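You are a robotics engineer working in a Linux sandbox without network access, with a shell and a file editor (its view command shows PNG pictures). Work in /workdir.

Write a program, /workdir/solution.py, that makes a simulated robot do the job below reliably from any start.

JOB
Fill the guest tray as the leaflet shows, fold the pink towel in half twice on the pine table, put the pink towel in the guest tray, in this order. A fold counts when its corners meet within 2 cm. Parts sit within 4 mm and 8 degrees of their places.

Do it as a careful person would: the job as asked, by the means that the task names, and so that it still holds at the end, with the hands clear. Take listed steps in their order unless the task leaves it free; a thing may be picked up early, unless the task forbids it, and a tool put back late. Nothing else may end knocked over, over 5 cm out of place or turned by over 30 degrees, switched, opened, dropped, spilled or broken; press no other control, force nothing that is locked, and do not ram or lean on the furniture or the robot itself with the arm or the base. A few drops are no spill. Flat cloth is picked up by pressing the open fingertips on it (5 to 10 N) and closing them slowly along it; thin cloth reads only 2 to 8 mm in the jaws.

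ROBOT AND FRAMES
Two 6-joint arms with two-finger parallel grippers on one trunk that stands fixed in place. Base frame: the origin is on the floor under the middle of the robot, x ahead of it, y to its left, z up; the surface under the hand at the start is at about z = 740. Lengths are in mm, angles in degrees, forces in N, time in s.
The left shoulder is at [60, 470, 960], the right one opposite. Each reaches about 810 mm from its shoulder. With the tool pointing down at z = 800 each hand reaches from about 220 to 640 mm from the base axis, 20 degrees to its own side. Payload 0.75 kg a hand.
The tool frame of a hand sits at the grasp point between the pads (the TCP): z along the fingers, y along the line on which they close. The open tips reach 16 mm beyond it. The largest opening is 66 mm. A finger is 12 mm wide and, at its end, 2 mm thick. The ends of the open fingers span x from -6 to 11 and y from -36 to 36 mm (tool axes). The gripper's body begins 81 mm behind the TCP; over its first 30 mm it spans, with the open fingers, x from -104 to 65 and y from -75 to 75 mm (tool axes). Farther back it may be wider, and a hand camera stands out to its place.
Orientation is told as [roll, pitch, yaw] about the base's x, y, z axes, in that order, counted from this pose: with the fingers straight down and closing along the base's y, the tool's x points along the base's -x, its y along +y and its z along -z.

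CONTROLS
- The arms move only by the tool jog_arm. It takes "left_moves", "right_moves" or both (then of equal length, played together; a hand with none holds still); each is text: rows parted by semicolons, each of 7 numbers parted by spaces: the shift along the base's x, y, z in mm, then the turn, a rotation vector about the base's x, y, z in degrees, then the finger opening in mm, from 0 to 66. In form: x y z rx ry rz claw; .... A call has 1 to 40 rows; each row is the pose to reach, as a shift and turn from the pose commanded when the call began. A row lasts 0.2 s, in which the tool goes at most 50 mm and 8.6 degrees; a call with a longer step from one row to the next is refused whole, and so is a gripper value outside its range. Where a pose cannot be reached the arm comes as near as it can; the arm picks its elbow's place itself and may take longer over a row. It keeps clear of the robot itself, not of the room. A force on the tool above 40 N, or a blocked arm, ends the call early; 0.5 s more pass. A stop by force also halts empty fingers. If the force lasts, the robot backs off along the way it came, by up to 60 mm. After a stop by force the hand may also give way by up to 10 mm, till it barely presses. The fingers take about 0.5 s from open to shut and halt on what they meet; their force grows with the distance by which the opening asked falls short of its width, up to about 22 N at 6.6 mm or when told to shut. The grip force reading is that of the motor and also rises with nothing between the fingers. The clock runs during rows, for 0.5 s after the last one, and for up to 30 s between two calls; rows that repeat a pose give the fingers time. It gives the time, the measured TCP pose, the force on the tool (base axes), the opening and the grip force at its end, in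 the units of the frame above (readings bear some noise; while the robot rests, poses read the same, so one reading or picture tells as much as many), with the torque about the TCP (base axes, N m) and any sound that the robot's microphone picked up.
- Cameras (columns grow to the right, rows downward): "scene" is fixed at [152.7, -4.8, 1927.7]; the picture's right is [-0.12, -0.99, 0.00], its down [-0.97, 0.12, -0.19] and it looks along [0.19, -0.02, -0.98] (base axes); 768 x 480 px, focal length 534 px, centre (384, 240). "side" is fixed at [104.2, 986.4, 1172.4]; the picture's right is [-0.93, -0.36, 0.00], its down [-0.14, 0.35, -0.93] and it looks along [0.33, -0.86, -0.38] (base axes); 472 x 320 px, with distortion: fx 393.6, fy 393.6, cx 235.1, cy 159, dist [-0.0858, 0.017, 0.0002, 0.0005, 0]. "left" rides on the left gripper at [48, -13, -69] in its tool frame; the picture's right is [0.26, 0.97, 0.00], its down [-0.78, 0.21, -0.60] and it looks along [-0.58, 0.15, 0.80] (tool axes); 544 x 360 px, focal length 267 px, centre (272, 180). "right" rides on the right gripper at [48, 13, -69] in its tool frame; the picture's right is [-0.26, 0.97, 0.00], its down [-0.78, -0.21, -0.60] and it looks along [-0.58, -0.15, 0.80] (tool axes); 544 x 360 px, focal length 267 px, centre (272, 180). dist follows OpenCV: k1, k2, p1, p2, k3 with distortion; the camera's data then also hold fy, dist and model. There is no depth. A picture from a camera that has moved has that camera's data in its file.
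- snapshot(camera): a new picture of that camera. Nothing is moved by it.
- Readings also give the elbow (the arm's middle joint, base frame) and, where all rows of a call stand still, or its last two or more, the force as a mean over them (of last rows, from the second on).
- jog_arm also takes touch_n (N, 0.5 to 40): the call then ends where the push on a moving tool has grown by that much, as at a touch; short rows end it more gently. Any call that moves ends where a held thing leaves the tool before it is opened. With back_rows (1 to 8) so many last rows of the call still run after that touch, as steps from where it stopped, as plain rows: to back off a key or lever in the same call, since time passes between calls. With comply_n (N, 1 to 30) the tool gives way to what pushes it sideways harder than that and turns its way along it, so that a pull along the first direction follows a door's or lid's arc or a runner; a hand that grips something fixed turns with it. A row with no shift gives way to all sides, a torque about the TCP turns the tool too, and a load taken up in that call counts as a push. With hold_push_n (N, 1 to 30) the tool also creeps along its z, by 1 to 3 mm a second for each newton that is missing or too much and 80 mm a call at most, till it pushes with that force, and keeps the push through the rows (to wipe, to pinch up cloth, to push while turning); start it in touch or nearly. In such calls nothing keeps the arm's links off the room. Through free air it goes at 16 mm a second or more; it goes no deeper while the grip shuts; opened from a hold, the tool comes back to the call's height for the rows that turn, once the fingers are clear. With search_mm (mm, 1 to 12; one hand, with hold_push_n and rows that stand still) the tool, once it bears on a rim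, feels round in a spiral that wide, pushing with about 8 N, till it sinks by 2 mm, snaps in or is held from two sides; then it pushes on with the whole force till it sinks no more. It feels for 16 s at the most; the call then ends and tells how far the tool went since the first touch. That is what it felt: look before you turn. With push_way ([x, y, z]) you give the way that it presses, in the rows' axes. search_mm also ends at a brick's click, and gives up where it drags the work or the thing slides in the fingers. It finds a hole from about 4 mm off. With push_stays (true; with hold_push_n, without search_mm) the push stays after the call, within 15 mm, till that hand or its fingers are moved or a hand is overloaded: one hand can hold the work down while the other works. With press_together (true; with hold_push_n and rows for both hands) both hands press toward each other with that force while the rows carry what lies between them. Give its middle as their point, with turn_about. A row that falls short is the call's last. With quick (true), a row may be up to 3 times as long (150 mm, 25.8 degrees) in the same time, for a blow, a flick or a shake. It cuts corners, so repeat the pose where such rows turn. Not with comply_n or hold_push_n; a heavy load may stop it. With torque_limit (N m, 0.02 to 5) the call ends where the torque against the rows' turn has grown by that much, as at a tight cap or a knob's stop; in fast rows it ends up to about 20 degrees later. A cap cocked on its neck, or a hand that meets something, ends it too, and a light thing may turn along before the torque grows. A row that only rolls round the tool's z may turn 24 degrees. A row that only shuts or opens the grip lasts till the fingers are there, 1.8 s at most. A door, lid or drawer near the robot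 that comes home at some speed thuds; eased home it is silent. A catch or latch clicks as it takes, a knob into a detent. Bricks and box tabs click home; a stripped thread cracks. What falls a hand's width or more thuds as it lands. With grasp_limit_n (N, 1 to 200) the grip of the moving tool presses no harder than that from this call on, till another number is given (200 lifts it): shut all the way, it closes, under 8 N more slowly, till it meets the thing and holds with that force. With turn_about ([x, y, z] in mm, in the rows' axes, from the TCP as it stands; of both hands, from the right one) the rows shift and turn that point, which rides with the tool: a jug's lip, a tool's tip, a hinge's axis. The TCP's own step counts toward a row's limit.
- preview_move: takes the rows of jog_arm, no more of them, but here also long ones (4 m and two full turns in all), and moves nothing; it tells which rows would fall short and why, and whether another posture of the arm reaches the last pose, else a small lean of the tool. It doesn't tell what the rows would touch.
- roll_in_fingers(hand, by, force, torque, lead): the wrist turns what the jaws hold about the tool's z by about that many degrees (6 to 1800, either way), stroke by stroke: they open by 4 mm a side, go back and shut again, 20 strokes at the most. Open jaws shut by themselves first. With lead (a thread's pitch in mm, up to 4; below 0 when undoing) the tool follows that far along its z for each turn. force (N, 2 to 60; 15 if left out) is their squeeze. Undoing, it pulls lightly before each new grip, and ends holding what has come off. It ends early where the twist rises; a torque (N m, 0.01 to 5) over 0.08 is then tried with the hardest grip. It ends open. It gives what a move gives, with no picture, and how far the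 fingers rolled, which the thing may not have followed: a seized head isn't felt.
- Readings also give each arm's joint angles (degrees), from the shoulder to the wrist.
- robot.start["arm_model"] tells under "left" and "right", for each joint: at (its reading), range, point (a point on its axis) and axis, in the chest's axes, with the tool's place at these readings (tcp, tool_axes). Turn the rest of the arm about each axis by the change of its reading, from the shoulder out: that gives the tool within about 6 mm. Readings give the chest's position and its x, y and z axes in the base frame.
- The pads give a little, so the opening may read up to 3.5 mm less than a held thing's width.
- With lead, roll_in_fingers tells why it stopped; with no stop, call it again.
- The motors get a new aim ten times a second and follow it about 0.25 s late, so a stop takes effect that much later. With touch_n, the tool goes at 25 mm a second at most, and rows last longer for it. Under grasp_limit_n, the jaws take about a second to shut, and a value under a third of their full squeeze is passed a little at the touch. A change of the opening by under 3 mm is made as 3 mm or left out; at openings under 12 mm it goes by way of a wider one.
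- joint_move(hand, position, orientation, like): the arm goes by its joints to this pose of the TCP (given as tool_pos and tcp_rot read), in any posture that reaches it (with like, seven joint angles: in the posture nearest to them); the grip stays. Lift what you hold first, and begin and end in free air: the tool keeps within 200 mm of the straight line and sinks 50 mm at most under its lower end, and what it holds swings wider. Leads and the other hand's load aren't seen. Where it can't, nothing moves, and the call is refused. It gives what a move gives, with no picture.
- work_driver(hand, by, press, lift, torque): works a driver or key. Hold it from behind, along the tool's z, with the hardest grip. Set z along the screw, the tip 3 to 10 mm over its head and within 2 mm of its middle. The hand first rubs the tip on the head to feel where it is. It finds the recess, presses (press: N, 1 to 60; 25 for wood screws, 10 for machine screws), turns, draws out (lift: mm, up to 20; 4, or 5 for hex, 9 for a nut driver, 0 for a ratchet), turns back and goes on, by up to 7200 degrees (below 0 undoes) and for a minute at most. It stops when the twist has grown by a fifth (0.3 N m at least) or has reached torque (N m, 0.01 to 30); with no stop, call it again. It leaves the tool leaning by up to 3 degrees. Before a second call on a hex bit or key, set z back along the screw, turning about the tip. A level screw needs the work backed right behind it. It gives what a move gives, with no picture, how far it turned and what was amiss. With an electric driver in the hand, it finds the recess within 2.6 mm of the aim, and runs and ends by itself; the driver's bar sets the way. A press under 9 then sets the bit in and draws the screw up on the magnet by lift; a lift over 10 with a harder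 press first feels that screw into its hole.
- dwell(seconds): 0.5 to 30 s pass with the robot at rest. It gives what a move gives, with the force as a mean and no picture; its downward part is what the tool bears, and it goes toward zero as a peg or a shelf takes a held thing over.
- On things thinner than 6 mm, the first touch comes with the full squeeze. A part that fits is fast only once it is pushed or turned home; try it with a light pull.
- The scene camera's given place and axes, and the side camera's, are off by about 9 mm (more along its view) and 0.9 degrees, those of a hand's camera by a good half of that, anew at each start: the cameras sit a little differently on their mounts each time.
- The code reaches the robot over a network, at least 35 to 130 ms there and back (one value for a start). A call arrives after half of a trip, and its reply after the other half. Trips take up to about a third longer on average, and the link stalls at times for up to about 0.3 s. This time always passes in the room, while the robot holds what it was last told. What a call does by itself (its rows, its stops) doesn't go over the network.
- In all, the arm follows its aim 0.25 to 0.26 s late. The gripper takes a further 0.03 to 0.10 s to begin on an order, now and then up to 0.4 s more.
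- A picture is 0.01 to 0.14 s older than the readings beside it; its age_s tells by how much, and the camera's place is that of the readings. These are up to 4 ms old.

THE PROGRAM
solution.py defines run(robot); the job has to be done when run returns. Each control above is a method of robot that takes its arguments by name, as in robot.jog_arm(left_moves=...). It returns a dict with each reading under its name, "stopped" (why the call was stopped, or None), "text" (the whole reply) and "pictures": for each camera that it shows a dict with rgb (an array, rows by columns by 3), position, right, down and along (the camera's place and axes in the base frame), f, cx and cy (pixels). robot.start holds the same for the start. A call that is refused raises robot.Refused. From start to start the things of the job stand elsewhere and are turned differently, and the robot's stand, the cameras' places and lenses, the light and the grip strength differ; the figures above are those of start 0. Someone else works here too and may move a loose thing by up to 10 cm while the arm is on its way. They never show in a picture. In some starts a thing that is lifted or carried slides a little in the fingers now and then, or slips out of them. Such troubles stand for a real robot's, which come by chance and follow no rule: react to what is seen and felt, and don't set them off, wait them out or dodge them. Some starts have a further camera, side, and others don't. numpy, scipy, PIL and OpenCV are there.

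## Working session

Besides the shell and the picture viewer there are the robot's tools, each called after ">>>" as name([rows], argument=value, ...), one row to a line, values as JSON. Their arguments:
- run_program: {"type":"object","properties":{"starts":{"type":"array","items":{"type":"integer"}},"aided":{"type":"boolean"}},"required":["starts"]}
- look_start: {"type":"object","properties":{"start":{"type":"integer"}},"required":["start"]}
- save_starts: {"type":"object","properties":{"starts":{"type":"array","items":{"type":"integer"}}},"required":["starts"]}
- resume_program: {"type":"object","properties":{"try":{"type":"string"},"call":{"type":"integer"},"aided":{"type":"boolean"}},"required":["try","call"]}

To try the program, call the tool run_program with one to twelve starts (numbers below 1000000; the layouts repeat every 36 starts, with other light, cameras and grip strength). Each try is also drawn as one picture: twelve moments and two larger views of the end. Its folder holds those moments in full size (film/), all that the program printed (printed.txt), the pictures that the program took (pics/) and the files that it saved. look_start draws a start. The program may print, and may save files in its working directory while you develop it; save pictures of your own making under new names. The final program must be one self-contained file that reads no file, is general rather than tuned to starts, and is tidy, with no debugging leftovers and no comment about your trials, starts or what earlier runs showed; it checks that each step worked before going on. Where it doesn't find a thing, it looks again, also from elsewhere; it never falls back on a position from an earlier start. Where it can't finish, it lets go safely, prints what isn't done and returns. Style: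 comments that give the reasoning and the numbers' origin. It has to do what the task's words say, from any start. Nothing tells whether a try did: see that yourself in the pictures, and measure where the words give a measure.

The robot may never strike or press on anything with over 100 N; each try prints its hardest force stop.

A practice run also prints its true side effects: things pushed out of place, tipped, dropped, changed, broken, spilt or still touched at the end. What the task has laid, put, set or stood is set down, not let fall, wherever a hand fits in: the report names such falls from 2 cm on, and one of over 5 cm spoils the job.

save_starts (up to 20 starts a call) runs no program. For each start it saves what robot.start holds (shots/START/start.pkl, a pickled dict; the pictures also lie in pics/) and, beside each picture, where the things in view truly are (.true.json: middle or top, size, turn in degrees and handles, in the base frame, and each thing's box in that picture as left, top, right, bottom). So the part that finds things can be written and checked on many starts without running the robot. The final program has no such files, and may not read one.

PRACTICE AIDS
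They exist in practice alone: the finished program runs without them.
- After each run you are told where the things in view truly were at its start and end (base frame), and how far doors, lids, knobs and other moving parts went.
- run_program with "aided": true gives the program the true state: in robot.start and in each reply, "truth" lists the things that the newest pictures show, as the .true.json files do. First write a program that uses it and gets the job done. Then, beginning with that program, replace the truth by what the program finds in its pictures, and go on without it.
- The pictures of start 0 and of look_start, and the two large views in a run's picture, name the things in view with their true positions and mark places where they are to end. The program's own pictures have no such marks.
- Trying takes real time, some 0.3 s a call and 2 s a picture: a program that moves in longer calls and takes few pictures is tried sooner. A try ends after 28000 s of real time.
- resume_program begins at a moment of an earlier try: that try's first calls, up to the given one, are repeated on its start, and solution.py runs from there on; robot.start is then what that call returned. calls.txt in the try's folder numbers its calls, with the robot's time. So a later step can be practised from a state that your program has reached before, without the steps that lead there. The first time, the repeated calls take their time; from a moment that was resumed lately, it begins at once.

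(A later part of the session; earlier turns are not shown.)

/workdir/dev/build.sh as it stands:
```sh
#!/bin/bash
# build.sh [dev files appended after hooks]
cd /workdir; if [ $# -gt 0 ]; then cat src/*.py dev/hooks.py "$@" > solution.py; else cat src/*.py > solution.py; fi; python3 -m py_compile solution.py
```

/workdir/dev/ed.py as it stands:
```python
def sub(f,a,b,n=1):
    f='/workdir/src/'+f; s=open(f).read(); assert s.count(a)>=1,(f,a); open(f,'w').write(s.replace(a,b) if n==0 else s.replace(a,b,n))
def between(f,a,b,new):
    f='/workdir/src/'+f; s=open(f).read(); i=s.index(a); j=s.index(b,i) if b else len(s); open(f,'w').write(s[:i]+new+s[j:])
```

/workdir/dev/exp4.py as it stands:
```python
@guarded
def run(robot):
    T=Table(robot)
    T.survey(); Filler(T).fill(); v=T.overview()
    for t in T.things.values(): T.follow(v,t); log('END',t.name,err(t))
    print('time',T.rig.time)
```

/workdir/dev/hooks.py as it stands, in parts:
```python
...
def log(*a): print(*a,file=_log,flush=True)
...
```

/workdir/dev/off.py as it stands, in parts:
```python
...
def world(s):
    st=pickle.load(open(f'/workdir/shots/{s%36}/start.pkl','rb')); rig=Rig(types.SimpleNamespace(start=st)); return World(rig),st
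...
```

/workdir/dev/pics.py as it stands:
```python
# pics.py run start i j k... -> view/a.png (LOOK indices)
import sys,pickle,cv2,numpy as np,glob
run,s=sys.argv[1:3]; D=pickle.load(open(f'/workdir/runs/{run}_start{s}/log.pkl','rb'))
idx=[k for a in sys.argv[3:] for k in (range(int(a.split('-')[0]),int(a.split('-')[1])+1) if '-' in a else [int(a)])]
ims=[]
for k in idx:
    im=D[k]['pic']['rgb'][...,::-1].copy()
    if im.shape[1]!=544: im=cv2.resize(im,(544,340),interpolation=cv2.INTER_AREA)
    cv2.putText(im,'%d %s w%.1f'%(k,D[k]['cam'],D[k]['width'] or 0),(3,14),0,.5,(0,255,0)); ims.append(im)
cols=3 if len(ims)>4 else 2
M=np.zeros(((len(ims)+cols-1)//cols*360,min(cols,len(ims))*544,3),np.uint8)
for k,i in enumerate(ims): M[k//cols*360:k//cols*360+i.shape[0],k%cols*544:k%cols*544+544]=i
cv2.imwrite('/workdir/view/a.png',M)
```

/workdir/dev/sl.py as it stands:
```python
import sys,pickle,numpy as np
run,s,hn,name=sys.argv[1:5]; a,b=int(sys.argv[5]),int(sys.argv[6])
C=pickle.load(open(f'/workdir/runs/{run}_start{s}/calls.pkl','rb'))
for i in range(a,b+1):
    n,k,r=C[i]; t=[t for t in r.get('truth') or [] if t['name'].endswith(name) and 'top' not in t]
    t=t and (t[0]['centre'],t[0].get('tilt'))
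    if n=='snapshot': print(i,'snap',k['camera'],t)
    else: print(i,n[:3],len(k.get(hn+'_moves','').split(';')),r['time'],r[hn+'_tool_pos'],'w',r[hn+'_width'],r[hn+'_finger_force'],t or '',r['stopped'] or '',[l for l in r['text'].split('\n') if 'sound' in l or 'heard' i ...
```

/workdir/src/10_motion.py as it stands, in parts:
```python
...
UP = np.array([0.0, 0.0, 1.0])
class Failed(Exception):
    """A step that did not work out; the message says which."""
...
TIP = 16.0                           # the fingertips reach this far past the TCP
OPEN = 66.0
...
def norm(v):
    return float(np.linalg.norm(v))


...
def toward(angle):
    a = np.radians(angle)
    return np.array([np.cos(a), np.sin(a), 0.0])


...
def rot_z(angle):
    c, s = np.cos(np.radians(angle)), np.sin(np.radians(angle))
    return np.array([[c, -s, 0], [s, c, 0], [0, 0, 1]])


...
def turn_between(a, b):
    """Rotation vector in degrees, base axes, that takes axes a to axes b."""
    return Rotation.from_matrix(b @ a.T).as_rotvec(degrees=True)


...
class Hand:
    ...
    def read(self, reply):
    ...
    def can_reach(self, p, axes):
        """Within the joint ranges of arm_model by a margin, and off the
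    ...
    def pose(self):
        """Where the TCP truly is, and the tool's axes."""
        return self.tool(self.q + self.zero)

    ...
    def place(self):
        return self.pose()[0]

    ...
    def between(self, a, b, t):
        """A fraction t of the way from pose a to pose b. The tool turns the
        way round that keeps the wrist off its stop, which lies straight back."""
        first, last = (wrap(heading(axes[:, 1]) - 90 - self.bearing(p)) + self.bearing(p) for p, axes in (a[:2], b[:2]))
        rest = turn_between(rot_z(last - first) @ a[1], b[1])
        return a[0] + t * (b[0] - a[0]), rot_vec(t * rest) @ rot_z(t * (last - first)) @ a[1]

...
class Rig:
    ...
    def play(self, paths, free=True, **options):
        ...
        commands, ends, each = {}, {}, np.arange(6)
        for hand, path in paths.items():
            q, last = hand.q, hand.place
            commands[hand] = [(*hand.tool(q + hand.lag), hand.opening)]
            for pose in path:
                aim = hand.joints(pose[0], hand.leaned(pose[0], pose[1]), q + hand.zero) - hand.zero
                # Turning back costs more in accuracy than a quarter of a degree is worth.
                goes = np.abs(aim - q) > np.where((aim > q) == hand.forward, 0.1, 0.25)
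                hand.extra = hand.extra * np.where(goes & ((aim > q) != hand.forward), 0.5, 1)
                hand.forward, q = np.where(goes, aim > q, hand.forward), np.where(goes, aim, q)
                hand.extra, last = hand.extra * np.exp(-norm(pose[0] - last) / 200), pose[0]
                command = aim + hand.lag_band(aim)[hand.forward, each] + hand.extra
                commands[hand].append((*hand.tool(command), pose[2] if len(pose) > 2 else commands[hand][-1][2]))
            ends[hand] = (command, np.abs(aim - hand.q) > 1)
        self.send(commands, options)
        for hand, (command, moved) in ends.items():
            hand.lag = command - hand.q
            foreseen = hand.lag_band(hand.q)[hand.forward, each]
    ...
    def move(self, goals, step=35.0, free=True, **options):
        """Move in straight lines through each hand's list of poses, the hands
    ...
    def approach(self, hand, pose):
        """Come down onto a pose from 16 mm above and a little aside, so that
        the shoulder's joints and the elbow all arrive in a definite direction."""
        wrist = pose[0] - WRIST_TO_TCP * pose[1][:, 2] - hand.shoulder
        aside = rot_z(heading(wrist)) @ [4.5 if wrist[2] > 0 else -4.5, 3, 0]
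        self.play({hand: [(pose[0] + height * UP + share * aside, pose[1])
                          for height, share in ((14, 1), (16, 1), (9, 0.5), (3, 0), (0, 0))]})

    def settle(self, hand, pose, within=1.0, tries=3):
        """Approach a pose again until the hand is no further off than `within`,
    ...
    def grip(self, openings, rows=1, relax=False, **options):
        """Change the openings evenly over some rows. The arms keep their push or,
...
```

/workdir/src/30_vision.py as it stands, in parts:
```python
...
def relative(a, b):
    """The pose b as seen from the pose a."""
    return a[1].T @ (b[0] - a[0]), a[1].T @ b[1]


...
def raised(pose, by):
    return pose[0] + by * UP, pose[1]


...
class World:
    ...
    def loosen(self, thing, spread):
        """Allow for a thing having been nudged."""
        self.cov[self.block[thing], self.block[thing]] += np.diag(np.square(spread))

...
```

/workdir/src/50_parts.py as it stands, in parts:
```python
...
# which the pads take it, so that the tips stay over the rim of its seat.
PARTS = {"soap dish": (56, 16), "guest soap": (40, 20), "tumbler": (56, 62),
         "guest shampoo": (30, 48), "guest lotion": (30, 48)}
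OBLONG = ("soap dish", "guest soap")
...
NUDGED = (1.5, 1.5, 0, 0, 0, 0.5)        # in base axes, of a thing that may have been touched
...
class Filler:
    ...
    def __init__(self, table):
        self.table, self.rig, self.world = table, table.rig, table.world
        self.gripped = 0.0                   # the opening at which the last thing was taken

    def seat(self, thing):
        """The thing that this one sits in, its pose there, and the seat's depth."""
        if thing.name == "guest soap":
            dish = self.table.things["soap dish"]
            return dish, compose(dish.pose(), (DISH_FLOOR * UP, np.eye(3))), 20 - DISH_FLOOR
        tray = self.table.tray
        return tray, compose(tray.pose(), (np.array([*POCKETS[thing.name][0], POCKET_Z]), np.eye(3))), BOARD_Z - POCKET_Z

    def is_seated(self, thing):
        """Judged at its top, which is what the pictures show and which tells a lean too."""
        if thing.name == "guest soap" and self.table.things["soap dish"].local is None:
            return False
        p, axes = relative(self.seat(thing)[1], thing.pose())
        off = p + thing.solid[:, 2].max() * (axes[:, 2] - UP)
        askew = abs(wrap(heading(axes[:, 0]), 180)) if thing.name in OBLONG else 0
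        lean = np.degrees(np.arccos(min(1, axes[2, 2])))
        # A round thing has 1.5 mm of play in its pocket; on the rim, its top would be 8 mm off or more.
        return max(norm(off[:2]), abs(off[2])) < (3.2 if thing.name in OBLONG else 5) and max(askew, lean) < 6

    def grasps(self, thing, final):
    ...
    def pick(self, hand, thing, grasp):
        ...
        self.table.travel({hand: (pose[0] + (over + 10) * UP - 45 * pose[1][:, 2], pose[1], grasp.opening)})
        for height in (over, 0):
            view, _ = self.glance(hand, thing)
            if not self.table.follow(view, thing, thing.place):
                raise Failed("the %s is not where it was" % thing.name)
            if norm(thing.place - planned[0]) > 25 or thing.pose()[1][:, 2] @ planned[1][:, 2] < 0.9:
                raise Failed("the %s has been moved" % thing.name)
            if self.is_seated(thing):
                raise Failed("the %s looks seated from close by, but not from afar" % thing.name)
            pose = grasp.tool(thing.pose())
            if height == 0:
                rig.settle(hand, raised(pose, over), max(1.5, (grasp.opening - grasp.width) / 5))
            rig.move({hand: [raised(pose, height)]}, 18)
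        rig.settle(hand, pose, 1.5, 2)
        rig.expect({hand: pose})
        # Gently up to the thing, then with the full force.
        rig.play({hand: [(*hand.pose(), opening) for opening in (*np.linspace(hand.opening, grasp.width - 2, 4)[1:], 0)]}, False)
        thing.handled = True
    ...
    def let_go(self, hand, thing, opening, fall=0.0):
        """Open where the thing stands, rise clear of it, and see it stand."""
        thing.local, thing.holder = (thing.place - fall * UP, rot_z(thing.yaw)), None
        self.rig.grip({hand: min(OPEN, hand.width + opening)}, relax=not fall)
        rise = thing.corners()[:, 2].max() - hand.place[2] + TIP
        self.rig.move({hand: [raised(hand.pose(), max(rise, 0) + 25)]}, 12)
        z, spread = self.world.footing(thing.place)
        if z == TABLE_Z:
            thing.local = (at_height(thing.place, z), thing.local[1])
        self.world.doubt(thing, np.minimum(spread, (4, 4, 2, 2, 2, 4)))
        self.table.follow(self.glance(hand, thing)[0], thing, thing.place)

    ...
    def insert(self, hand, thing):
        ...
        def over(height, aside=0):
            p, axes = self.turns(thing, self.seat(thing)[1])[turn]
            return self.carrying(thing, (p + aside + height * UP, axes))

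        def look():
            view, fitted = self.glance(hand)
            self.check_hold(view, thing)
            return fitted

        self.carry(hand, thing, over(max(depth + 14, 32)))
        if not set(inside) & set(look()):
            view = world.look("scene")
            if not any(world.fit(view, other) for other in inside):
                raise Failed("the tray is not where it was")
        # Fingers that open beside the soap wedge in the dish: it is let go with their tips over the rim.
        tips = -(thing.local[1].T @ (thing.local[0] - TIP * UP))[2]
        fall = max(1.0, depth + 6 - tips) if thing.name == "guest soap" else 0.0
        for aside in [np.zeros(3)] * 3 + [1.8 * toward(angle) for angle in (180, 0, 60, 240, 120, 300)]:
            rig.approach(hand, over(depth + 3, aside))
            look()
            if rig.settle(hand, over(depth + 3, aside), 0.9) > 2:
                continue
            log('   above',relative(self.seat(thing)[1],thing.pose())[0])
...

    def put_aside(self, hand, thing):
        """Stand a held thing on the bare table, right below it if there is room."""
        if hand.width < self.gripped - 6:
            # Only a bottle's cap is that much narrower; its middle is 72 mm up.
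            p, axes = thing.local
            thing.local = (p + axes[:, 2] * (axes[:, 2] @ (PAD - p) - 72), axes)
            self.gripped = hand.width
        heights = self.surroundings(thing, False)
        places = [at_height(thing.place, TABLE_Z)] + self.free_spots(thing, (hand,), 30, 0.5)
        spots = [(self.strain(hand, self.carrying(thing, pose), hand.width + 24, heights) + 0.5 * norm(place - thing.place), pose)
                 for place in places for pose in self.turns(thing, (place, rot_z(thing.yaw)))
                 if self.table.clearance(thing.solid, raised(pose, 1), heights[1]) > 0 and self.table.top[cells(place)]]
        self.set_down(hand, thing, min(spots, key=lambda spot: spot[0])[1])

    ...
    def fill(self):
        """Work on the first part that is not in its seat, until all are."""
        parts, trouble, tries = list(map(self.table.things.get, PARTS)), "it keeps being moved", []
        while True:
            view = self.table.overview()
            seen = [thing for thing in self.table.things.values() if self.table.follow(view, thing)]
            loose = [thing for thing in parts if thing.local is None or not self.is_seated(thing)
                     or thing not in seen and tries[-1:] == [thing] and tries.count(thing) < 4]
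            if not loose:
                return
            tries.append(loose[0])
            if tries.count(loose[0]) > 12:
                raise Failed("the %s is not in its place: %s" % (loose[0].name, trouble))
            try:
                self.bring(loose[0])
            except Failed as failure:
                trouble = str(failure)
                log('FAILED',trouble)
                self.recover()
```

```bash
cd /workdir; grep "LOOK" runs/018_start9/log.txt | sed -n '18,27p' | tr '\n' ';'; python3 dev/pics.py 018 9 20-25;  python3 dev/sl.py 018 9 right dish 52 60 | cut -c1-150;  python3 dev/sl.py 018 9 right dish 84 92 | cut -c1-150; sed -n '/PLAN soap dish right/,/released/p' runs/018_start9/log.txt | grep "dish\|hold" | cut -c1-120
```

```text
LOOK 17 scene t=67.7 call 51;LOOK 18 right t=72.7 call 53;LOOK 19 right t=74.6 call 55;LOOK 20 right t=80.2 call 60;LOOK 21 right t=95.6 call 73;LOOK 22 right t=97.5 call 75;LOOK 23 right t=104.1 call 80;LOOK 24 right t=105.8 call 82;LOOK 25 right t=113.2 call 85;LOOK 26 scene t=116.4 call 87;52 jog 20 72.7 [323.5, 3.5, 841.7] w 65.9 0.0 ([326.0, 0.0, 750.0], 0)  []
53 snap right ([326.0, 0.0, 750.0], 0)
54 jog 5 74.6 [323.8, 2.0, 785.8] w 65.9 0.0 ([326.0, 0.0, 750.0], 0)  []
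55 snap right ([326.0, 0.0, 750.0], 0)
56 jog 6 76.6 [325.4, 4.4, 786.5] w 65.9 0.0 ([326.0, 0.0, 750.0], 0)  []
57 jog 2 77.6 [326.3, 2.7, 766.2] w 65.9 0.1 ([326.0, 0.0, 750.0], 0)  []
58 jog 4 79.2 [326.4, 1.8, 764.1] w 55.0 32.8 ([326.0, -1.0, 750.0], 0)  []
59 jog 2 80.2 [326.9, 1.5, 778.2] w 55.0 32.7 ([326.0, -2.0, 764.0], 0)  []
60 snap right ([326.0, -2.0, 764.0], 0)
84 jog 4 113.2 [367.3, -482.7, 800.1] w 55.5 0.1 ([366.0, -481.0, 787.0], 6)  []
85 snap right ([366.0, -481.0, 787.0], 7)
86 jog 9 116.4 [229.6, -635.1, 1017.8] w 55.7 0.1 ([225.0, -633.0, 1006.0], 33)  []
87 snap scene ([225.0, -633.0, 1006.0], 33)
88 jog 10 125.3 [381.9, -496.1, 862.6] w 55.7 0.1 ([379.0, -495.0, 849.0], 27)  []
89 snap right ([379.0, -495.0, 849.0], 27)
90 jog 9 128.0 [231.6, -633.9, 1015.9] w 55.7 0.0 ([227.0, -632.0, 1003.0], 49)  []
91 snap scene ([227.0, -632.0, 1003.0], 49)
92 jog 10 132.0 [385.5, -495.9, 863.3] w 65.6 0.0 ([366.0, -663.0, 756.0], 4)  []
PLAN soap dish right tilt 8 w 56 spot None 
   fit soap dish True 52/52/52 chi 3.3 sd 0.10 err [-1.7  2.8 -0.1] yaw -0.1 tilt 0.0/0
   fit soap dish True 72/72/72 chi 0.4 sd 0.23 err [-1.7  2.8 -0.1] yaw -0.0 tilt 0.1/0
   fit soap dish True 67/68/85 chi 0.2 sd 0.38 err [-1.   3.2 -0.1] yaw -0.2 tilt 0.1/0
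   hold 55.0 [-0.1 -0.1  0.1] [-0.  -0.  -0.1]
   fit soap dish True 52/52/85 chi 0.3 sd 0.36 err [-1.6  2.4 -0.7] yaw -0.4 tilt 0.2/0
   hold 55.0 [-0.  0.  0.] [-0.   0.   0.1]
   fit soap dish True 62/62/85 chi 0.3 sd 0.27 err [-2.1  2.6  0.2] yaw 0.2 tilt 0.2/0
   hold 55.0 [ 0. -0.  0.] [ 0.1 -0.   0. ]
   fit soap dish True 66/66/85 chi 0.2 sd 0.35 err [-2.6  2.   0.5] yaw -0.4 tilt 0.5/1
   hold 55.0 [ 0. -0.  0.] [ 0. -0.  0.]
   fit soap dish True 58/58/85 chi 0.1 sd 0.31 err [-1.9  2.3 -0.4] yaw -0.3 tilt 0.2/0
   hold 55.0 [-0. -0.  0.] [0. 0. 0.]
   fit soap dish False 29/55/70 chi 35.7 sd 0.43 
   fit soap dish False 29/51/64 chi 3.0 sd 0.51 
   fit soap dish True 33/47/70 chi 12.9 sd 0.29 err [ 12.4  -7.3 -16.6] yaw 5.5 tilt 4.9/7
PLAN soap dish right tilt 0 w 56 spot None 
FAILED the soap dish is not where it was
PLAN soap dish right tilt 0 w 56 spot None 
FAILED the soap dish is not where it was
PLAN soap dish right tilt 0 w 56 spot None 
FAILED the soap dish is not where it was
PLAN soap dish right tilt 0 w 56 spot None 
FAILED the soap dish is not where it was
PLAN soap dish right tilt 0 w 56 spot None 
FAILED the soap dish is not where it was
PLAN soap dish right tilt 0 w 56 spot None 
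FAILED the soap dish is not where it was
PLAN soap dish right tilt 0 w 56 spot None 
FAILED the soap dish is not where it was
PLAN soap dish right tilt 0 w 56 spot None 
FAILED the soap dish is not where it was
PLAN soap dish right tilt 0 w 56 spot None 
FAILED the soap dish is not where it was
PLAN soap dish right tilt 0 w 56 spot None 
FAILED the soap dish is not where it was
FAILED the soap dish is not in its place: the soap dish is not where it was
```

View /workdir/view/a.png

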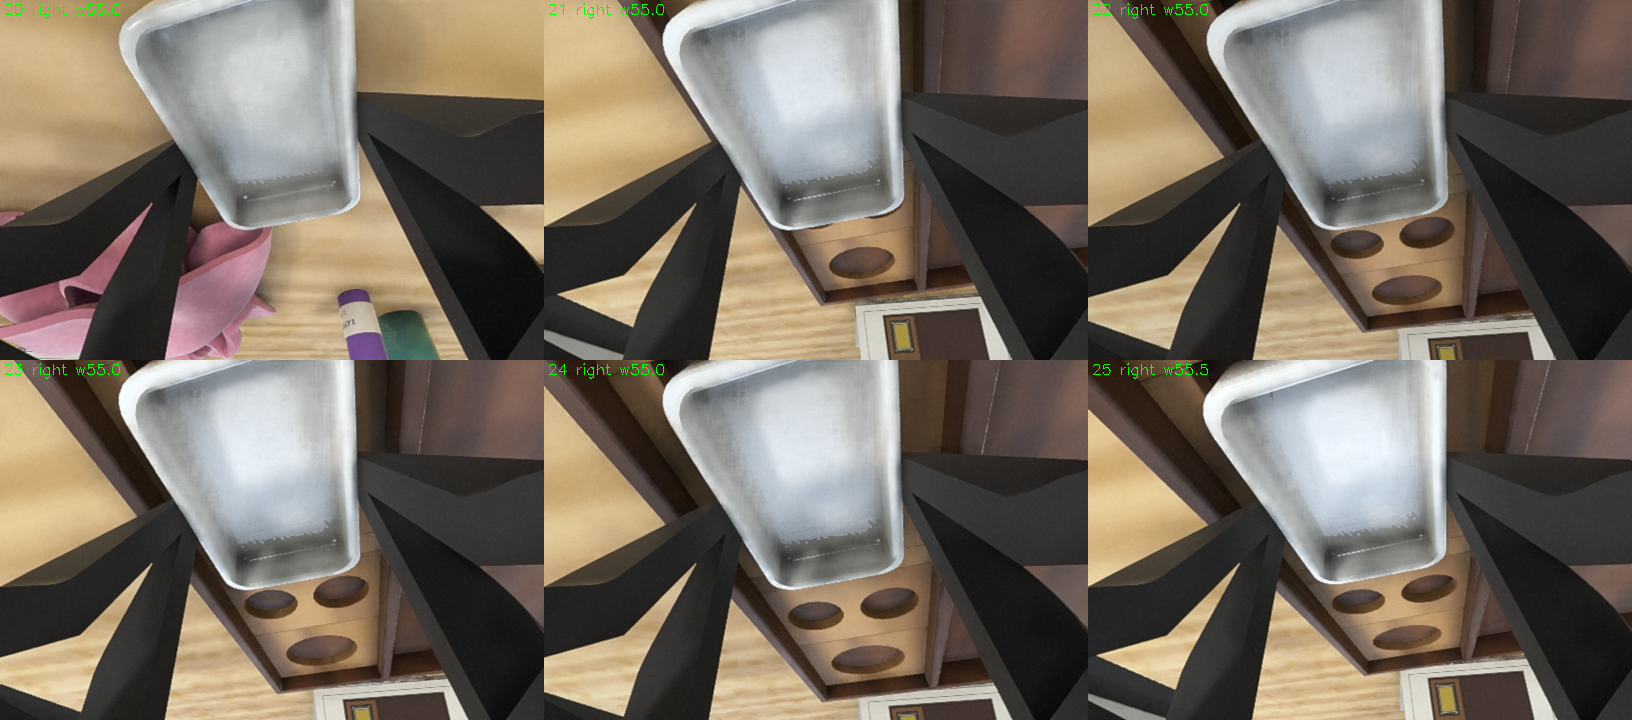

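```bash
cd /workdir; cat > /tmp/e3.py <<'EOF'
exec(open('dev/ed.py').read())
M='10_motion.py'; P='50_parts.py'
sub(M,'''                hand.extra = hand.extra * np.where(goes & ((aim > q) != hand.forward), 0.5, 1)
''','')
sub(M,"else -4.5, 3, 0]","else -4.5, 4, 0]")
sub(P,'"soap dish": (56, 16)','"soap dish": (56, 17.5)')
sub(P,'''        thing.local, thing.holder = (thing.place - fall * UP, rot_z(thing.yaw)), None
        self.rig.grip({hand: min(OPEN, hand.width + opening)}, relax=not fall)
''','''        thing.local, thing.holder, held = (thing.place - fall * UP, rot_z(thing.yaw)), None, hand.width
        for _ in range(4):
            self.rig.grip({hand: min(OPEN, held + opening)}, relax=not fall)
            if hand.width > held + 2.5:
                break
            # The tips have wedged in the seat and would lift it: try 3 mm higher.
            self.rig.grip({hand: 0})
            self.rig.move({hand: [raised(hand.pose(), 3)]})
''')
between(P,"        # Fingers that open beside","    def put_aside",'''        for aside in [np.zeros(3)] * 3 + [1.6 * toward(angle) for angle in (180, 0, 60, 240, 120, 300)]:
            if not hand.can_reach(*over(0)) and norm(turn_between(over(0)[1], hand.axes)) > 4:
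                break    # it has swung in the jaws
            rig.approach(hand, over(depth + 3, aside))
            look()
            if rig.settle(hand, over(depth + 3, aside), 0.9) > 1.6:
                continue
            log('   above',relative(self.seat(thing)[1],thing.pose())[0])
            # Fingers that open below the seat's rim wedge in it, so the thing may have to fall a few millimetres.
            tips = -(thing.local[1].T @ (thing.local[0] - TIP * UP))[2]
            fall = max(0.0, depth + (6 if thing.name == "guest soap" else 2) - tips)
            # A first short way in tells whether it stands on the rim, before much force builds up.
            height = hand.place[2]
            rig.move({hand: [over(depth - 4, aside)]}, 2.5, free=False)
            log('   first',height-hand.place[2])
            if height - hand.place[2] > 4.2:
                rig.move({hand: [over(fall if fall > 2 else fall - 2.5, aside)]}, 3, free=fall > 2)
            for other in inside:
                world.loosen(other, NUDGED)
            look()
            log('   down',relative(self.seat(thing)[1],thing.pose())[0],fall)
            off = thing.place - self.seat(thing)[1][0]
            if norm(off[:2]) < 3 and off[2] < fall + (2.3 if thing.name == "soap dish" else 3.3):
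                self.let_go(hand, thing, 5 if thing.name == "guest soap" else 7, fall)
                log('   released',relative(self.seat(thing)[1],thing.pose())[0])
                return
        raise Failed("the %s does not go into its seat" % thing.name)

''')
EOF
python3 /tmp/e3.py && dev/build.sh dev/exp4.py;  for s in 21 22; do echo == $s; grep -v "fit \|LOOK\|hold [0-9]" runs/018_start$s/log.txt | head -72 | cut -c1-110 | tr '\n' ';' | sed 's/  */ /g; s/PLAN/\nPLAN/g' | cut -c1-260; done
```

```text
== 21

PLAN soap dish left tilt 16 w 56 spot [260. 20. 740.] ;FAILED the soap dish has been moved;
PLAN soap dish left tilt 0 w 56 spot [260. -20. 740.] ;
PLAN soap dish right tilt 0 w 56 spot None ; above [-0.5 0.3 9.3]; down [-0.4 -0.9 0.5] 0.0; released [ 0. -0.7 0.5];
PLAN guest soap left tilt 8 w 40 spot [284. -44. 740.] ;
PLAN guest soap right tilt 0 w 40 spot None ; above [ 1.7 -0.4 18.2]; down [-0.2 0.7 7.5] 9.08814151722945; released [-0. 3.2 0.1];
PLAN tumbler left tilt 0 w 56 spot [276. 36. 740.] ;
PLAN tumbler right tilt 0 w 56 spot None ;STOP stopped in row 4 (right hand): the held thing left the tool; the commanded pose is now the measured one;FAILED the tumbler has slipped;
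PLAN tumbler right tilt 0 w 56 spot None ; above [ 0. -0.2 10.3]; down [ 0.4 -2. 2.6] 0.0; released [-1.7 -2. 2.5];
PLAN guest soap right tilt 0 w 40 spot None ;FAILED the guest soap looks seated from close by, but not from afar;
PLAN guest shampoo left tilt 0 w 30 spot [332. -12. 740.] ;
PLAN guest shampoo right tilt 0 w 30 spot None ; above [-0.3 -1.5 10.5]; down [ 0.2 -1.2 0.3] 0.0; released [-0.5 -0.7 1. ];
PLAN guest soap right tilt 0 w 40 spot None ;FAILED the guest soap looks seated from close by, but not from afar;
PLAN guest lotion left tilt 0 w 30 spot [264. -16. 740.] ;
PLAN guest lotion right tilt 16 w 30 spot None ; above [0.9 0.7 9.5]; down [-0.5 -1.1 0.3] 0.0; released [-0.8 -0.5 0.7];
PLAN soap dish right tilt 0 w 56 spot None ;FAILED the soap dish has slipped;STOP stopped in row 3 (right hand): the held thing left the tool; the commanded pose is now the measured one;FAILED aside the soap dish has slipped;
PLAN soap dish right tilt 0 w 56 spot None ;FAILED the soap dish looks seated from close by, but not from afar;
PLAN soap dish right tilt 0 w 56 spot None ; above [ 0.6 -0. 9.8]; down [ 1.6 -0.2 5.4] 0.0; above [-0.5 -1.6 9.9]; down [-1.5 -2.5 3.4] 0.0; above [-0.6 -0. 8.6]; down [10.4 2.3 5.3] 0.0; above [ 2. -0.3 10.9]; down [ 2.7 -0.7 3.1] 0.0; above [2.4 1.8 9. ]; d
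PLAN soap dish right tilt 0 w 56 spot None ; above [ 0. 0. 10.3]; down [ 1.1 -0.9 1.8] 0.0; released [-1.4 -2.2 -0.5];
PLAN soap dish right tilt 0 w 56 spot None ; above [-0.9 -1.3 9.6]; down [ 0.1 -1.3 3.1] 0.0; above [ 0.8 0.2 10.1]; down [ 0.8 -0.5 2.9] 0.0; above [-1.3 -0.3 10.5]; down [12.3 0.4 4.2] 0.0; above [ 2.2 -0.3 9.7]; down [ 0.4 -0.7 3.9] 0.0; above [1.6 0.3 9.4]
== 22

PLAN soap dish left tilt 8 w 56 spot [276. -16. 740.] ;
PLAN soap dish right tilt 0 w 56 spot None ; above [-0.6 -0. 9.1]; down [-1.3 -0.6 -0.1] 0.0; released [-1.8 -0.2 0.2];
PLAN guest soap left tilt 8 w 40 spot [276. -16. 740.] ; hold unseen 41.6; hold unseen 41.4;
PLAN guest soap right tilt 0 w 40 spot None ;FAILED the guest soap does not go into its seat;
PLAN guest soap right tilt 0 w 40 spot None ; above [ 0.1 0.4 18.6]; down [0.7 0.7 9. ] 9.472319975219955; released [1.3 1. 0.8];
PLAN tumbler left tilt 0 w 56 spot [272. -12. 740.] ;
PLAN tumbler right tilt 0 w 56 spot None ; above [-0.6 -2.1 10. ]; down [ 2.9 -2.5 1.9] 0.0;FAILED the tumbler does not go into its seat;
PLAN tumbler right tilt 0 w 56 spot None ; above [ 0.8 -1.1 9.8]; down [-0.1 -0.4 1.4] 0.0; released [-1.9 -0.2 2.3];
PLAN guest shampoo left tilt 0 w 30 spot [256. -20. 740.] ;
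PLAN guest shampoo right tilt 0 w 30 spot None ; above [-0.3 1.7 6.8]; down [1.4 1.1 0.5] 0.0; released [0.3 1.1 0.6];
PLAN guest lotion left tilt 0 w 30 spot [256. -20. 740.] ;
PLAN guest lotion right tilt 16 w 30 spot None ; hold unseen 28.6; hold unseen 28.6; hold unseen 28.6; hold unseen 28.6; hold unseen 28.6; hold unseen 28.6; hold unseen 28.6; hold unseen 28.6; hold unseen 28.6;FAILED the guest lotion does not go into its seat;
PLAN tumbler right tilt 0 w 56 spot None ;FAILED the tumbler looks seated from close by, but not from afar;FAILED no way was found to take it to the tray;FAILED no way was found to take it to the tray;FAILED no way was found to take it to the tray;FAILED no wa
```

```bash
cd /workdir; cat > /tmp/e4.py <<'EOF'
exec(open('dev/ed.py').read())
P='50_parts.py'
sub(P,'''        self.gripped = 0.0                   # the opening at which the last thing was taken
''','''        self.gripped = 0.0                   # the opening at which the last thing was taken
        self.done = set()                    # the parts that have been seen in their seats
''')
sub(P,'''        return max(norm(off[:2]), abs(off[2])) < (3.2 if thing.name in OBLONG else 5) and max(askew, lean) < 6
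''','''        # Once a part has passed, only a gross change counts, as the scene camera errs by 3 mm.
        slack = 2 if thing in self.done else 1
        return max(norm(off[:2]), abs(off[2])) < slack * (3.2 if thing.name in OBLONG else 5) and max(askew, lean) < slack * 6
''')
sub(P,'''                raise Failed("the %s looks seated from close by, but not from afar" % thing.name)
''','''                self.done.add(thing)
                raise Failed("the %s looks seated from close by, but not from afar" % thing.name)
''')
sub(P,'''                     or thing not in seen and tries[-1:] == [thing] and tries.count(thing) < 4]
''','''                     or thing not in seen and thing not in self.done]
            self.done = set(parts) - set(loose)
''')
sub(P,'(6 if thing.name == "guest soap" else 2)','(5.5 if thing.name == "guest soap" else 2)')
EOF
python3 /tmp/e4.py && dev/build.sh dev/exp4.py
```

```text
(no output)
```

>>> run_program(starts=[2,9,17,21,22,23,24,25], aided=true)

```text
start 2: the program ran to its end; ended at 747 s after 605 calls; force stops 0; side effects: none; picture: runs/019_start2/film.png
truly, at the start (base frame, mm): soap dish middle [579.0, 332.0, 750.0], turned 101.0 degrees; guest soap middle [470.0, 318.0, 752.0], turned -23.0 degrees; tumbler middle [351.0, 276.0, 784.0], turned -65.0 degrees; guest lotion middle [641.0, 166.0, 780.0], turned -140.0 degrees; guest shampoo middle [705.0, 189.0, 780.0], turned -28.0 degrees; pink towel middle [450.0, 8.0, 763.0], its own corners [[340.0, -23.0, 743.0], [440.0, -69.0, 743.0], [593.0, -93.0, 743.0], [356.0, -8.0, 791.0]], 26% lying open; pine table top [565.0, -50.0, 740.0], turned -90.0 degrees; guest tray top [395.0, -288.0, 745.0], turned -90.0 degrees; guest tray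 middle [395.0, -335.0, 752.0], turned -90.0 degrees
truly, at the end (base frame, mm): soap dish middle [317.0, -431.0, 755.0], turned -91.0 degrees; guest soap middle [316.0, -432.0, 761.0], turned 89.0 degrees; tumbler middle [499.0, -420.0, 782.0], turned -55.0 degrees; guest lotion middle [470.0, -582.0, 780.0], turned -167.0 degrees; guest shampoo middle [349.0, -612.0, 780.0], turned 156.0 degrees; pink towel middle [450.0, 8.0, 763.0], its own corners [[340.0, -23.0, 743.0], [440.0, -69.0, 743.0], [593.0, -93.0, 743.0], [356.0, -8.0, 791.0]], 26% lying open; pine table top [565.0, -50.0, 740.0], turned -90.0 degrees; guest tray top [395.0, -288.0, 745.0], turned -90.0 degrees; guest tray middle [395.0, -335.0, 752.0], turned -90.0 degrees
FAILED the tumbler is not in its place: the tumbler has slipped

start 9: the program ran to its end; ended at 405 s after 329 calls; force stops 0; side effects: none; picture: runs/019_start9/film.png
truly, at the start (base frame, mm): soap dish middle [343.0, 332.0, 750.0], turned 120.0 degrees; guest soap middle [460.0, 273.0, 752.0], turned 13.0 degrees; tumbler middle [580.0, 172.0, 784.0], turned 54.0 degrees; guest lotion middle [520.0, 100.0, 780.0], turned 3.0 degrees; guest shampoo middle [354.0, 156.0, 780.0], turned 180.0 degrees; pink towel middle [494.0, -70.0, 761.0], its own corners [[411.0, -148.0, 743.0], [507.0, -143.0, 747.0], [657.0, -103.0, 744.0], [426.0, -133.0, 801.0]], 27% lying open; pine table top [615.0, -100.0, 740.0], turned -90.0 degrees; guest tray top [445.0, -338.0, 745.0], turned -90.0 degrees
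truly, at the end (base frame, mm): soap dish middle [368.0, -481.0, 755.0], turned 90.0 degrees; guest soap middle [368.0, -481.0, 761.0], turned -90.0 degrees; tumbler middle [535.0, -481.0, 789.0], turned -74.0 degrees; guest lotion middle [458.0, -461.0, 784.0], turned 18.0 degrees; guest shampoo middle [458.0, -502.0, 784.0], turned 119.0 degrees; pink towel middle [494.0, -70.0, 761.0], its own corners [[411.0, -148.0, 743.0], [507.0, -143.0, 747.0], [657.0, -103.0, 744.0], [426.0, -133.0, 801.0]], 27% lying open; pine table top [615.0, -100.0, 740.0], turned -90.0 degrees; guest tray top [445.0, -338.0, 745.0], turned -90.0 degrees; guest tray middle [445.0, -385.0, 752.0], turned -90.0 degrees
time 405.2

start 17: the program ran to its end; ended at 543 s after 451 calls; force stops 0; side effects: none; picture: runs/019_start17/film.png
truly, at the start (base frame, mm): soap dish middle [345.0, 375.0, 750.0], turned -123.0 degrees; guest soap middle [619.0, 364.0, 752.0], turned 56.0 degrees; tumbler middle [459.0, 219.0, 784.0], turned 71.0 degrees; guest lotion middle [510.0, 147.0, 780.0], turned -8.0 degrees; guest shampoo middle [476.0, 393.0, 780.0], turned -126.0 degrees; pink towel middle [467.0, -37.0, 761.0], its own corners [[353.0, -37.0, 743.0], [431.0, -99.0, 743.0], [594.0, -144.0, 743.0], [367.0, -37.0, 792.0]], 28% lying open; pine table top [615.0, -100.0, 740.0], turned -90.0 degrees; guest tray top [445.0, -338.0, 745.0], turned -90.0 degrees; guest tray middle [445.0, -385.0, 752.0], turned -90.0 degrees
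truly, at the end (base frame, mm): soap dish middle [367.0, -481.0, 755.0], turned -90.0 degrees; guest soap middle [366.0, -481.0, 761.0], turned -89.0 degrees; tumbler middle [533.0, -480.0, 789.0], turned -10.0 degrees; guest lotion middle [458.0, -461.0, 784.0], turned -25.0 degrees; guest shampoo middle [458.0, -503.0, 784.0], turned 147.0 degrees; pink towel middle [467.0, -37.0, 761.0], its own corners [[353.0, -37.0, 743.0], [431.0, -99.0, 743.0], [594.0, -144.0, 743.0], [367.0, -37.0, 792.0]], 28% lying open; pine table top [615.0, -100.0, 740.0], turned -90.0 degrees; guest tray top [445.0, -338.0, 745.0], turned -90.0 degrees; guest tray middle [445.0, -385.0, 752.0], turned -90.0 degrees
time 543.0

start 21: the program ran to its end; ended at 443 s after 360 calls; force stops 0; side effects: none; picture: runs/019_start21/film.png
truly, at the start (base frame, mm): soap dish middle [350.0, 466.0, 750.0], turned -83.0 degrees; guest soap middle [431.0, 350.0, 752.0], turned -145.0 degrees; tumbler middle [520.0, 409.0, 784.0], turned -155.0 degrees; guest lotion middle [415.0, 225.0, 780.0], turned -10.0 degrees; guest shampoo middle [340.0, 360.0, 780.0], turned -107.0 degrees; pink towel middle [472.0, 78.0, 761.0], its own corners [[380.0, 19.0, 743.0], [486.0, 4.0, 746.0], [633.0, 31.0, 743.0], [409.0, 29.0, 813.0]], 27% lying open; pine table top [565.0, -50.0, 740.0], turned -90.0 degrees; guest tray top [395.0, -288.0, 745.0], turned -90.0 degrees
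truly, at the end (base frame, mm): soap dish middle [318.0, -431.0, 755.0], turned 91.0 degrees; guest soap middle [317.0, -429.0, 761.0], turned -89.0 degrees; tumbler middle [487.0, -430.0, 789.0], turned 60.0 degrees; guest lotion middle [409.0, -409.0, 784.0], turned 24.0 degrees; guest shampoo middle [408.0, -452.0, 784.0], turned 161.0 degrees; pink towel middle [472.0, 78.0, 761.0], its own corners [[380.0, 19.0, 743.0], [486.0, 4.0, 746.0], [633.0, 31.0, 743.0], [409.0, 29.0, 813.0]], 27% lying open; pine table top [565.0, -50.0, 740.0], turned -90.0 degrees; guest tray top [396.0, -288.0, 745.0], turned -90.0 degrees; guest tray middle [396.0, -335.0, 752.0], turned -90.0 degrees
time 442.5

start 22: the program ran to its end; ended at 462 s after 356 calls; force stops 0; side effects: none; picture: runs/019_start22/film.png
truly, at the start (base frame, mm): soap dish middle [304.0, 416.0, 750.0], turned -41.0 degrees; guest soap middle [324.0, 250.0, 752.0], turned -60.0 degrees; tumbler middle [420.0, 472.0, 784.0], turned -129.0 degrees; guest lotion middle [311.0, 327.0, 780.0], turned -70.0 degrees; guest shampoo middle [432.0, 225.0, 780.0], turned 76.0 degrees; pink towel middle [437.0, 64.0, 760.0], its own corners [[319.0, 70.0, 743.0], [405.0, 3.0, 743.0], [567.0, -51.0, 743.0], [340.0, 53.0, 789.0]], 28% lying open; pine table top [565.0, -50.0, 740.0], turned -90.0 degrees; guest tray top [395.0, -288.0, 745.0], turned -90.0 degrees; guest tray middle [395.0, -335.0, 752.0], turned -90.0 degrees
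truly, at the end (base frame, mm): soap dish middle [317.0, -428.0, 755.0], turned 90.0 degrees; guest soap middle [317.0, -426.0, 761.0], turned -92.0 degrees; tumbler middle [485.0, -428.0, 789.0], turned 94.0 degrees; guest lotion middle [407.0, -406.0, 784.0], turned -77.0 degrees; guest shampoo middle [408.0, -448.0, 784.0], turned 52.0 degrees; pink towel middle [437.0, 64.0, 760.0], its own corners [[319.0, 70.0, 743.0], [405.0, 3.0, 743.0], [567.0, -51.0, 743.0], [340.0, 53.0, 789.0]], 28% lying open; pine table top [565.0, -50.0, 740.0], turned -90.0 degrees; guest tray top [397.0, -284.0, 745.0], turned -90.0 degrees; guest tray middle [396.0, -331.0, 752.0], turned -90.0 degrees
time 461.7

start 23: the program ran to its end; ended at 436 s after 350 calls; force stops 0; side effects: none; picture: runs/019_start23/film.png
truly, at the start (base frame, mm): soap dish middle [579.0, 269.0, 750.0], turned -113.0 degrees; guest soap middle [311.0, 419.0, 752.0], turned 126.0 degrees; tumbler middle [539.0, 467.0, 784.0], turned -140.0 degrees; guest lotion middle [658.0, 394.0, 780.0], turned 90.0 degrees; guest shampoo middle [347.0, 227.0, 780.0], turned 53.0 degrees; pink towel middle [412.0, 131.0, 762.0], its own corners [[297.0, 119.0, 743.0], [399.0, 57.0, 743.0], [558.0, 42.0, 743.0], [327.0, 121.0, 800.0]], 26% lying open; pine table top [565.0, 0.0, 740.0], turned -90.0 degrees; guest tray top [395.0, -238.0, 745.0], turned -90.0 degrees; guest tray middle [395.0, -285.0, 752.0], turned -90.0 degrees; leaflet middle [723.0, -212.0, 873.0], turned -93.0 degrees
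truly, at the end (base frame, mm): soap dish middle [317.0, -381.0, 755.0], turned 90.0 degrees; guest soap middle [317.0, -381.0, 761.0], turned -90.0 degrees; tumbler middle [483.0, -383.0, 789.0], turned 93.0 degrees; guest lotion middle [406.0, -359.0, 784.0], turned 69.0 degrees; guest shampoo middle [407.0, -402.0, 784.0], turned -31.0 degrees; pink towel middle [412.0, 131.0, 762.0], its own corners [[297.0, 119.0, 743.0], [399.0, 57.0, 743.0], [558.0, 42.0, 743.0], [327.0, 121.0, 800.0]], 26% lying open; pine table top [565.0, 0.0, 740.0], turned -90.0 degrees; guest tray top [395.0, -238.0, 745.0], turned -90.0 degrees
time 435.6

start 24: the program ran to its end; ended at 430 s after 343 calls; force stops 0; side effects: none; picture: runs/019_start24/film.png
truly, at the start (base frame, mm): soap dish middle [459.0, 275.0, 750.0], turned 50.0 degrees; guest soap middle [542.0, 386.0, 752.0], turned 150.0 degrees; tumbler middle [487.0, 509.0, 784.0], turned 138.0 degrees; guest lotion middle [717.0, 264.0, 780.0], turned -101.0 degrees; guest shampoo middle [345.0, 469.0, 780.0], turned 154.0 degrees; pink towel middle [430.0, 43.0, 761.0], its own corners [[331.0, -14.0, 743.0], [420.0, -31.0, 749.0], [569.0, -42.0, 745.0], [354.0, 18.0, 804.0]], 27% lying open; pine table top [565.0, 0.0, 740.0], turned -90.0 degrees; guest tray top [395.0, -238.0, 745.0], turned -90.0 degrees; guest tray middle [395.0, -285.0, 752.0], turned -90.0 degrees
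truly, at the end (base frame, mm): soap dish middle [317.0, -381.0, 755.0], turned -90.0 degrees; guest soap middle [319.0, -379.0, 761.0], turned -89.0 degrees; tumbler middle [484.0, -381.0, 789.0], turned -1.0 degrees; guest lotion middle [406.0, -360.0, 784.0], turned -111.0 degrees; guest shampoo middle [407.0, -402.0, 784.0], turned 41.0 degrees; pink towel middle [430.0, 43.0, 761.0], its own corners [[331.0, -14.0, 743.0], [420.0, -31.0, 749.0], [569.0, -42.0, 745.0], [354.0, 18.0, 804.0]], 27% lying open; pine table top [565.0, 0.0, 740.0], turned -90.0 degrees; guest tray top [395.0, -238.0, 745.0], turned -90.0 degrees
time 430.0

start 25: the program ran to its end; ended at 480 s after 390 calls; force stops 0; side effects: none; picture: runs/019_start25/film.png
truly, at the start (base frame, mm): soap dish middle [347.0, 293.0, 750.0], turned 93.0 degrees; guest soap middle [602.0, 240.0, 752.0], turned -156.0 degrees; tumbler middle [465.0, 412.0, 784.0], turned -18.0 degrees; guest lotion middle [537.0, 124.0, 780.0], turned 79.0 degrees; guest shampoo middle [517.0, 267.0, 780.0], turned 78.0 degrees; pink towel middle [458.0, -25.0, 761.0], its own corners [[374.0, -98.0, 743.0], [470.0, -99.0, 748.0], [625.0, -65.0, 746.0], [393.0, -72.0, 802.0]], 29% lying open; pine table top [615.0, -100.0, 740.0], turned -90.0 degrees; guest tray top [445.0, -338.0, 745.0], turned -90.0 degrees; guest tray middle [445.0, -385.0, 752.0], turned -90.0 degrees
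truly, at the end (base frame, mm): soap dish middle [368.0, -482.0, 755.0], turned 90.0 degrees; guest soap middle [370.0, -482.0, 761.0], turned -90.0 degrees; tumbler middle [536.0, -481.0, 789.0], turned -101.0 degrees; guest lotion middle [457.0, -461.0, 784.0], turned 64.0 degrees; guest shampoo middle [459.0, -502.0, 784.0], turned -13.0 degrees; pink towel middle [458.0, -25.0, 761.0], its own corners [[374.0, -98.0, 743.0], [470.0, -99.0, 748.0], [625.0, -65.0, 746.0], [393.0, -72.0, 802.0]], 29% lying open; pine table top [615.0, -100.0, 740.0], turned -90.0 degrees; guest tray top [445.0, -338.0, 745.0], turned -90.0 degrees; guest tray middle [445.0, -385.0, 752.0], turned -90.0 degrees
time 479.2
```

```bash
cd /workdir; cat > dev/story.sh <<'EOF'
#!/bin/bash
# story.sh run start... : one line per PLAN
r=$1; shift; for s in "$@"; do echo; echo == $s; grep -v "fit \|hold [0-9]\|END" /workdir/runs/${r}_start$s/log.txt | sed 's/LOOK \([0-9]*\).*/#\1/; s/\(\.[0-9]\)[0-9]*/\1/g' | cut -c1-110 | tr '\n' ';' | sed 's/  */ /g; s/\(#[0-9]*;\)*\(#[0-9]*;\)/\2/g; s/PLAN/\nPLAN/g' | cut -c1-${W:-420}; done
EOF
chmod +x dev/story.sh; dev/story.sh 019 2 17; python3 dev/endcheck.py 019
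```

```text
== 2
#11;
PLAN soap dish left tilt 0 w 56 spot [284. 56. 740.] ;#13;FAILED the soap dish has been moved;#14;
PLAN soap dish left tilt 16 w 56 spot [284. 56. 740.] ;#20;
PLAN soap dish right tilt 8 w 56 spot None ;#25; above [ 0.6 -0.1 10.5]; first 8.5;#26; down [ 0.2 -0.6 -1. ] 0.0;#27; released [-0.2 -0.4 -0.8];#28;
PLAN guest soap left tilt 0 w 40 spot [284. 56. 740.] ;#34;
PLAN guest soap right tilt 8 w 40 spot None ;#39; above [ 0.9 -0.2 19.3]; first 7.7;#40; down [0.2 0.4 2.1] 3.2;#41; released [1.6 0.8 0.4];#42;
PLAN tumbler left tilt 0 w 56 spot [272. 16. 740.] ;#48;
PLAN tumbler right tilt 0 w 56 spot None ;#53; above [ 1.1 0.2 11.9]; first 8.5;#54; down [-0.6 0.4 1.6] 0.0;#55; released [-2.9 -0.2 2. ];#56;
PLAN guest lotion left tilt 32 w 30 spot [552. 268. 740.] ;#62;
PLAN guest shampoo left tilt 40 w 30 spot [260. -60. 740.] ;#65; hold unseen 28.3;#66; hold unseen 28.3;#68;
PLAN guest shampoo right tilt 0 w 30 spot None ;#73; above [ 0. -0.1 10. ]; first 8.4;#74; down [-0.4 0.9 0.2] 0.0;#75; released [-1. 1.2 0.5];#76;
PLAN guest lotion left tilt 0 w 30 spot [260. -20. 740.] ;#82;
PLAN guest lotion right tilt 16 w 30 spot None ;#87; above [ 1.2 -0.6 10.1]; first 4.2;#88; down [ 3.8 -1. 5.3] 0.0;#89; above [0.3 0.5 9.3]; first 4.6;#90; down [-1.7 -0.9 -1.2] 0.0;#91; released [-2.4 1. -0.5];#92;
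PLAN guest shampoo right tilt 8 w 30 spot [ 344. -616. 740.] ;#98;
PLAN guest lotion right tilt 0 w 30 spot [ 460. -592. 740.] ;#104;
PLAN tumbler right tilt 0 w 56 spot [ 416. -676. 740.] ;#107;STOP stopped in row 4 (right hand): the held thing left the tool; the commanded pose is now the measured one;FAILED the tumbler has slipped;#108;
PLAN guest lotion right tilt 0 w 30 spot [ 464. -580. 740.] ;#114;
PLAN guest lotion right tilt 0 w 30 spot [ 464. -580. 740.] ;#120;
PLAN guest lotion right tilt 0 w 30 spot [ 492. -612. 740.] ;#126;
PLAN guest lotion right tilt 0 w 30 spot [ 492. -612. 740.] ;#132;
PLAN guest lotion right tilt 0 w 30 spot [ 492. -612. 740.] ;#138;
PLAN guest lotion right tilt 0 w 30 spot [ 492. -612. 740.] ;#144;
PLAN guest lotion right tilt 0 w 30 spot [ 492. -612. 740.] ;#150;
PLAN guest lotion right tilt 0 w 30 spot [ 492. -612. 740.] ;#156;
PLAN guest lotion right tilt 0 w 30 spot [ 492. -612. 740.] ;#162;
PLAN guest lotion right tilt 0 w 30 spot [ 468. -584. 740.] ;#168;FAILED the tumbler is not in its place: the tumbler has slipped;

== 17
#11;
PLAN soap dish left tilt 0 w 56 spot [324. 52. 740.] ;#17;
PLAN soap dish right tilt 8 w 56 spot None ;#22; above [-0.1 -0.7 10.2]; first 7.2;#23; down [-0.4 -0.6 -0.3] 0.0;#24; released [-0.4 -0.5 -0.5];#25;
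PLAN guest soap left tilt 16 w 40 spot [304. -36. 740.] ;#31;
PLAN guest soap right tilt 0 w 40 spot None ;#36; above [ 0.4 0.6 18.6]; first 6.2;#37; down [-1.1 0.6 11. ] 11.0;#38; released [-1.2 0.8 0.3];#39;
PLAN tumbler left tilt 0 w 56 spot [332. 80. 740.] ;#45;
PLAN tumbler right tilt 16 w 56 spot None ;#51; above [ 0.6 0.5 10. ]; first 6.4;#52; down [ 1.1 -0.3 2.6] 0.0;#53; released [-2.7 0.9 3.5];#54;
PLAN guest shampoo left tilt 0 w 30 spot [316. 40. 740.] ;#57; hold unseen 28.4;#60;
PLAN guest shampoo right tilt 8 w 30 spot None ;#64; hold unseen 28.6;#66; above [-0.5 -0.4 9.2]; first 6.3;#67; down [ 0.6 -0.5 0.7] 0.0;#68; released [ 0.5 -0.7 0.9];#69;
PLAN guest soap right tilt 0 w 40 spot None ;#82;FAILED the guest soap does not go into its seat;#85;
PLAN guest soap right tilt 0 w 40 spot None ;#93; above [-1.5 1.7 19. ]; first 6.7;#94; down [-1.7 -1. 9.8] 9.8;#95; released [-0.9 -0.1 0.6];#96;
PLAN guest lotion left tilt 8 w 30 spot [316. 40. 740.] ;#102;
PLAN guest lotion right tilt 8 w 30 spot None ;#108; above [-0.3 -0.9 11.6]; first 9.5;#109; down [ 0.9 -2.6 0.4] 0.0;#110; released [ 0.7 -2.3 0.7];#112;
start2  dish 0/0  bler 18/-7  mpoo 170/-4  tion 184/-4  soap 1.4/0/0deg  tray moved 0  plans  25  fails  3  t  746.4
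start9  dish 1/0  bler 0/0  mpoo 1/0  tion 2/0  soap 0.0/0/0deg  tray moved 0  plans  10  fails  0  t  405.2
start17  dish 0/0  bler 2/0  mpoo 1/0  tion 2/0  soap 1.0/0/1deg  tray moved 0  plans  12  fails  1  t  543.0
start21  dish 0/0  bler 2/0  mpoo 1/0  tion 1/0  soap 2.2/0/0deg  tray moved 1  plans  11  fails  1  t  442.5
start22  dish 1/0  bler 1/0  mpoo 1/0  tion 1/0  soap 2.0/0/-2deg  tray moved 4  plans  10  fails  0  t  461.7
start23  dish 0/0  bler 3/0  mpoo 1/0  tion 1/0  soap 0.0/0/0deg  tray moved 0  plans  10  fails  0  t  435.6
start24  dish 0/0  bler 1/0  mpoo 1/0  tion 1/0  soap 2.8/0/1deg  tray moved 0  plans  10  fails  0  t  430.0
start25  dish 1/0  bler 1/0  mpoo 2/0  tion 2/0  soap 2.0/0/0deg  tray moved 0  plans  11  fails  0  t  479.2
```

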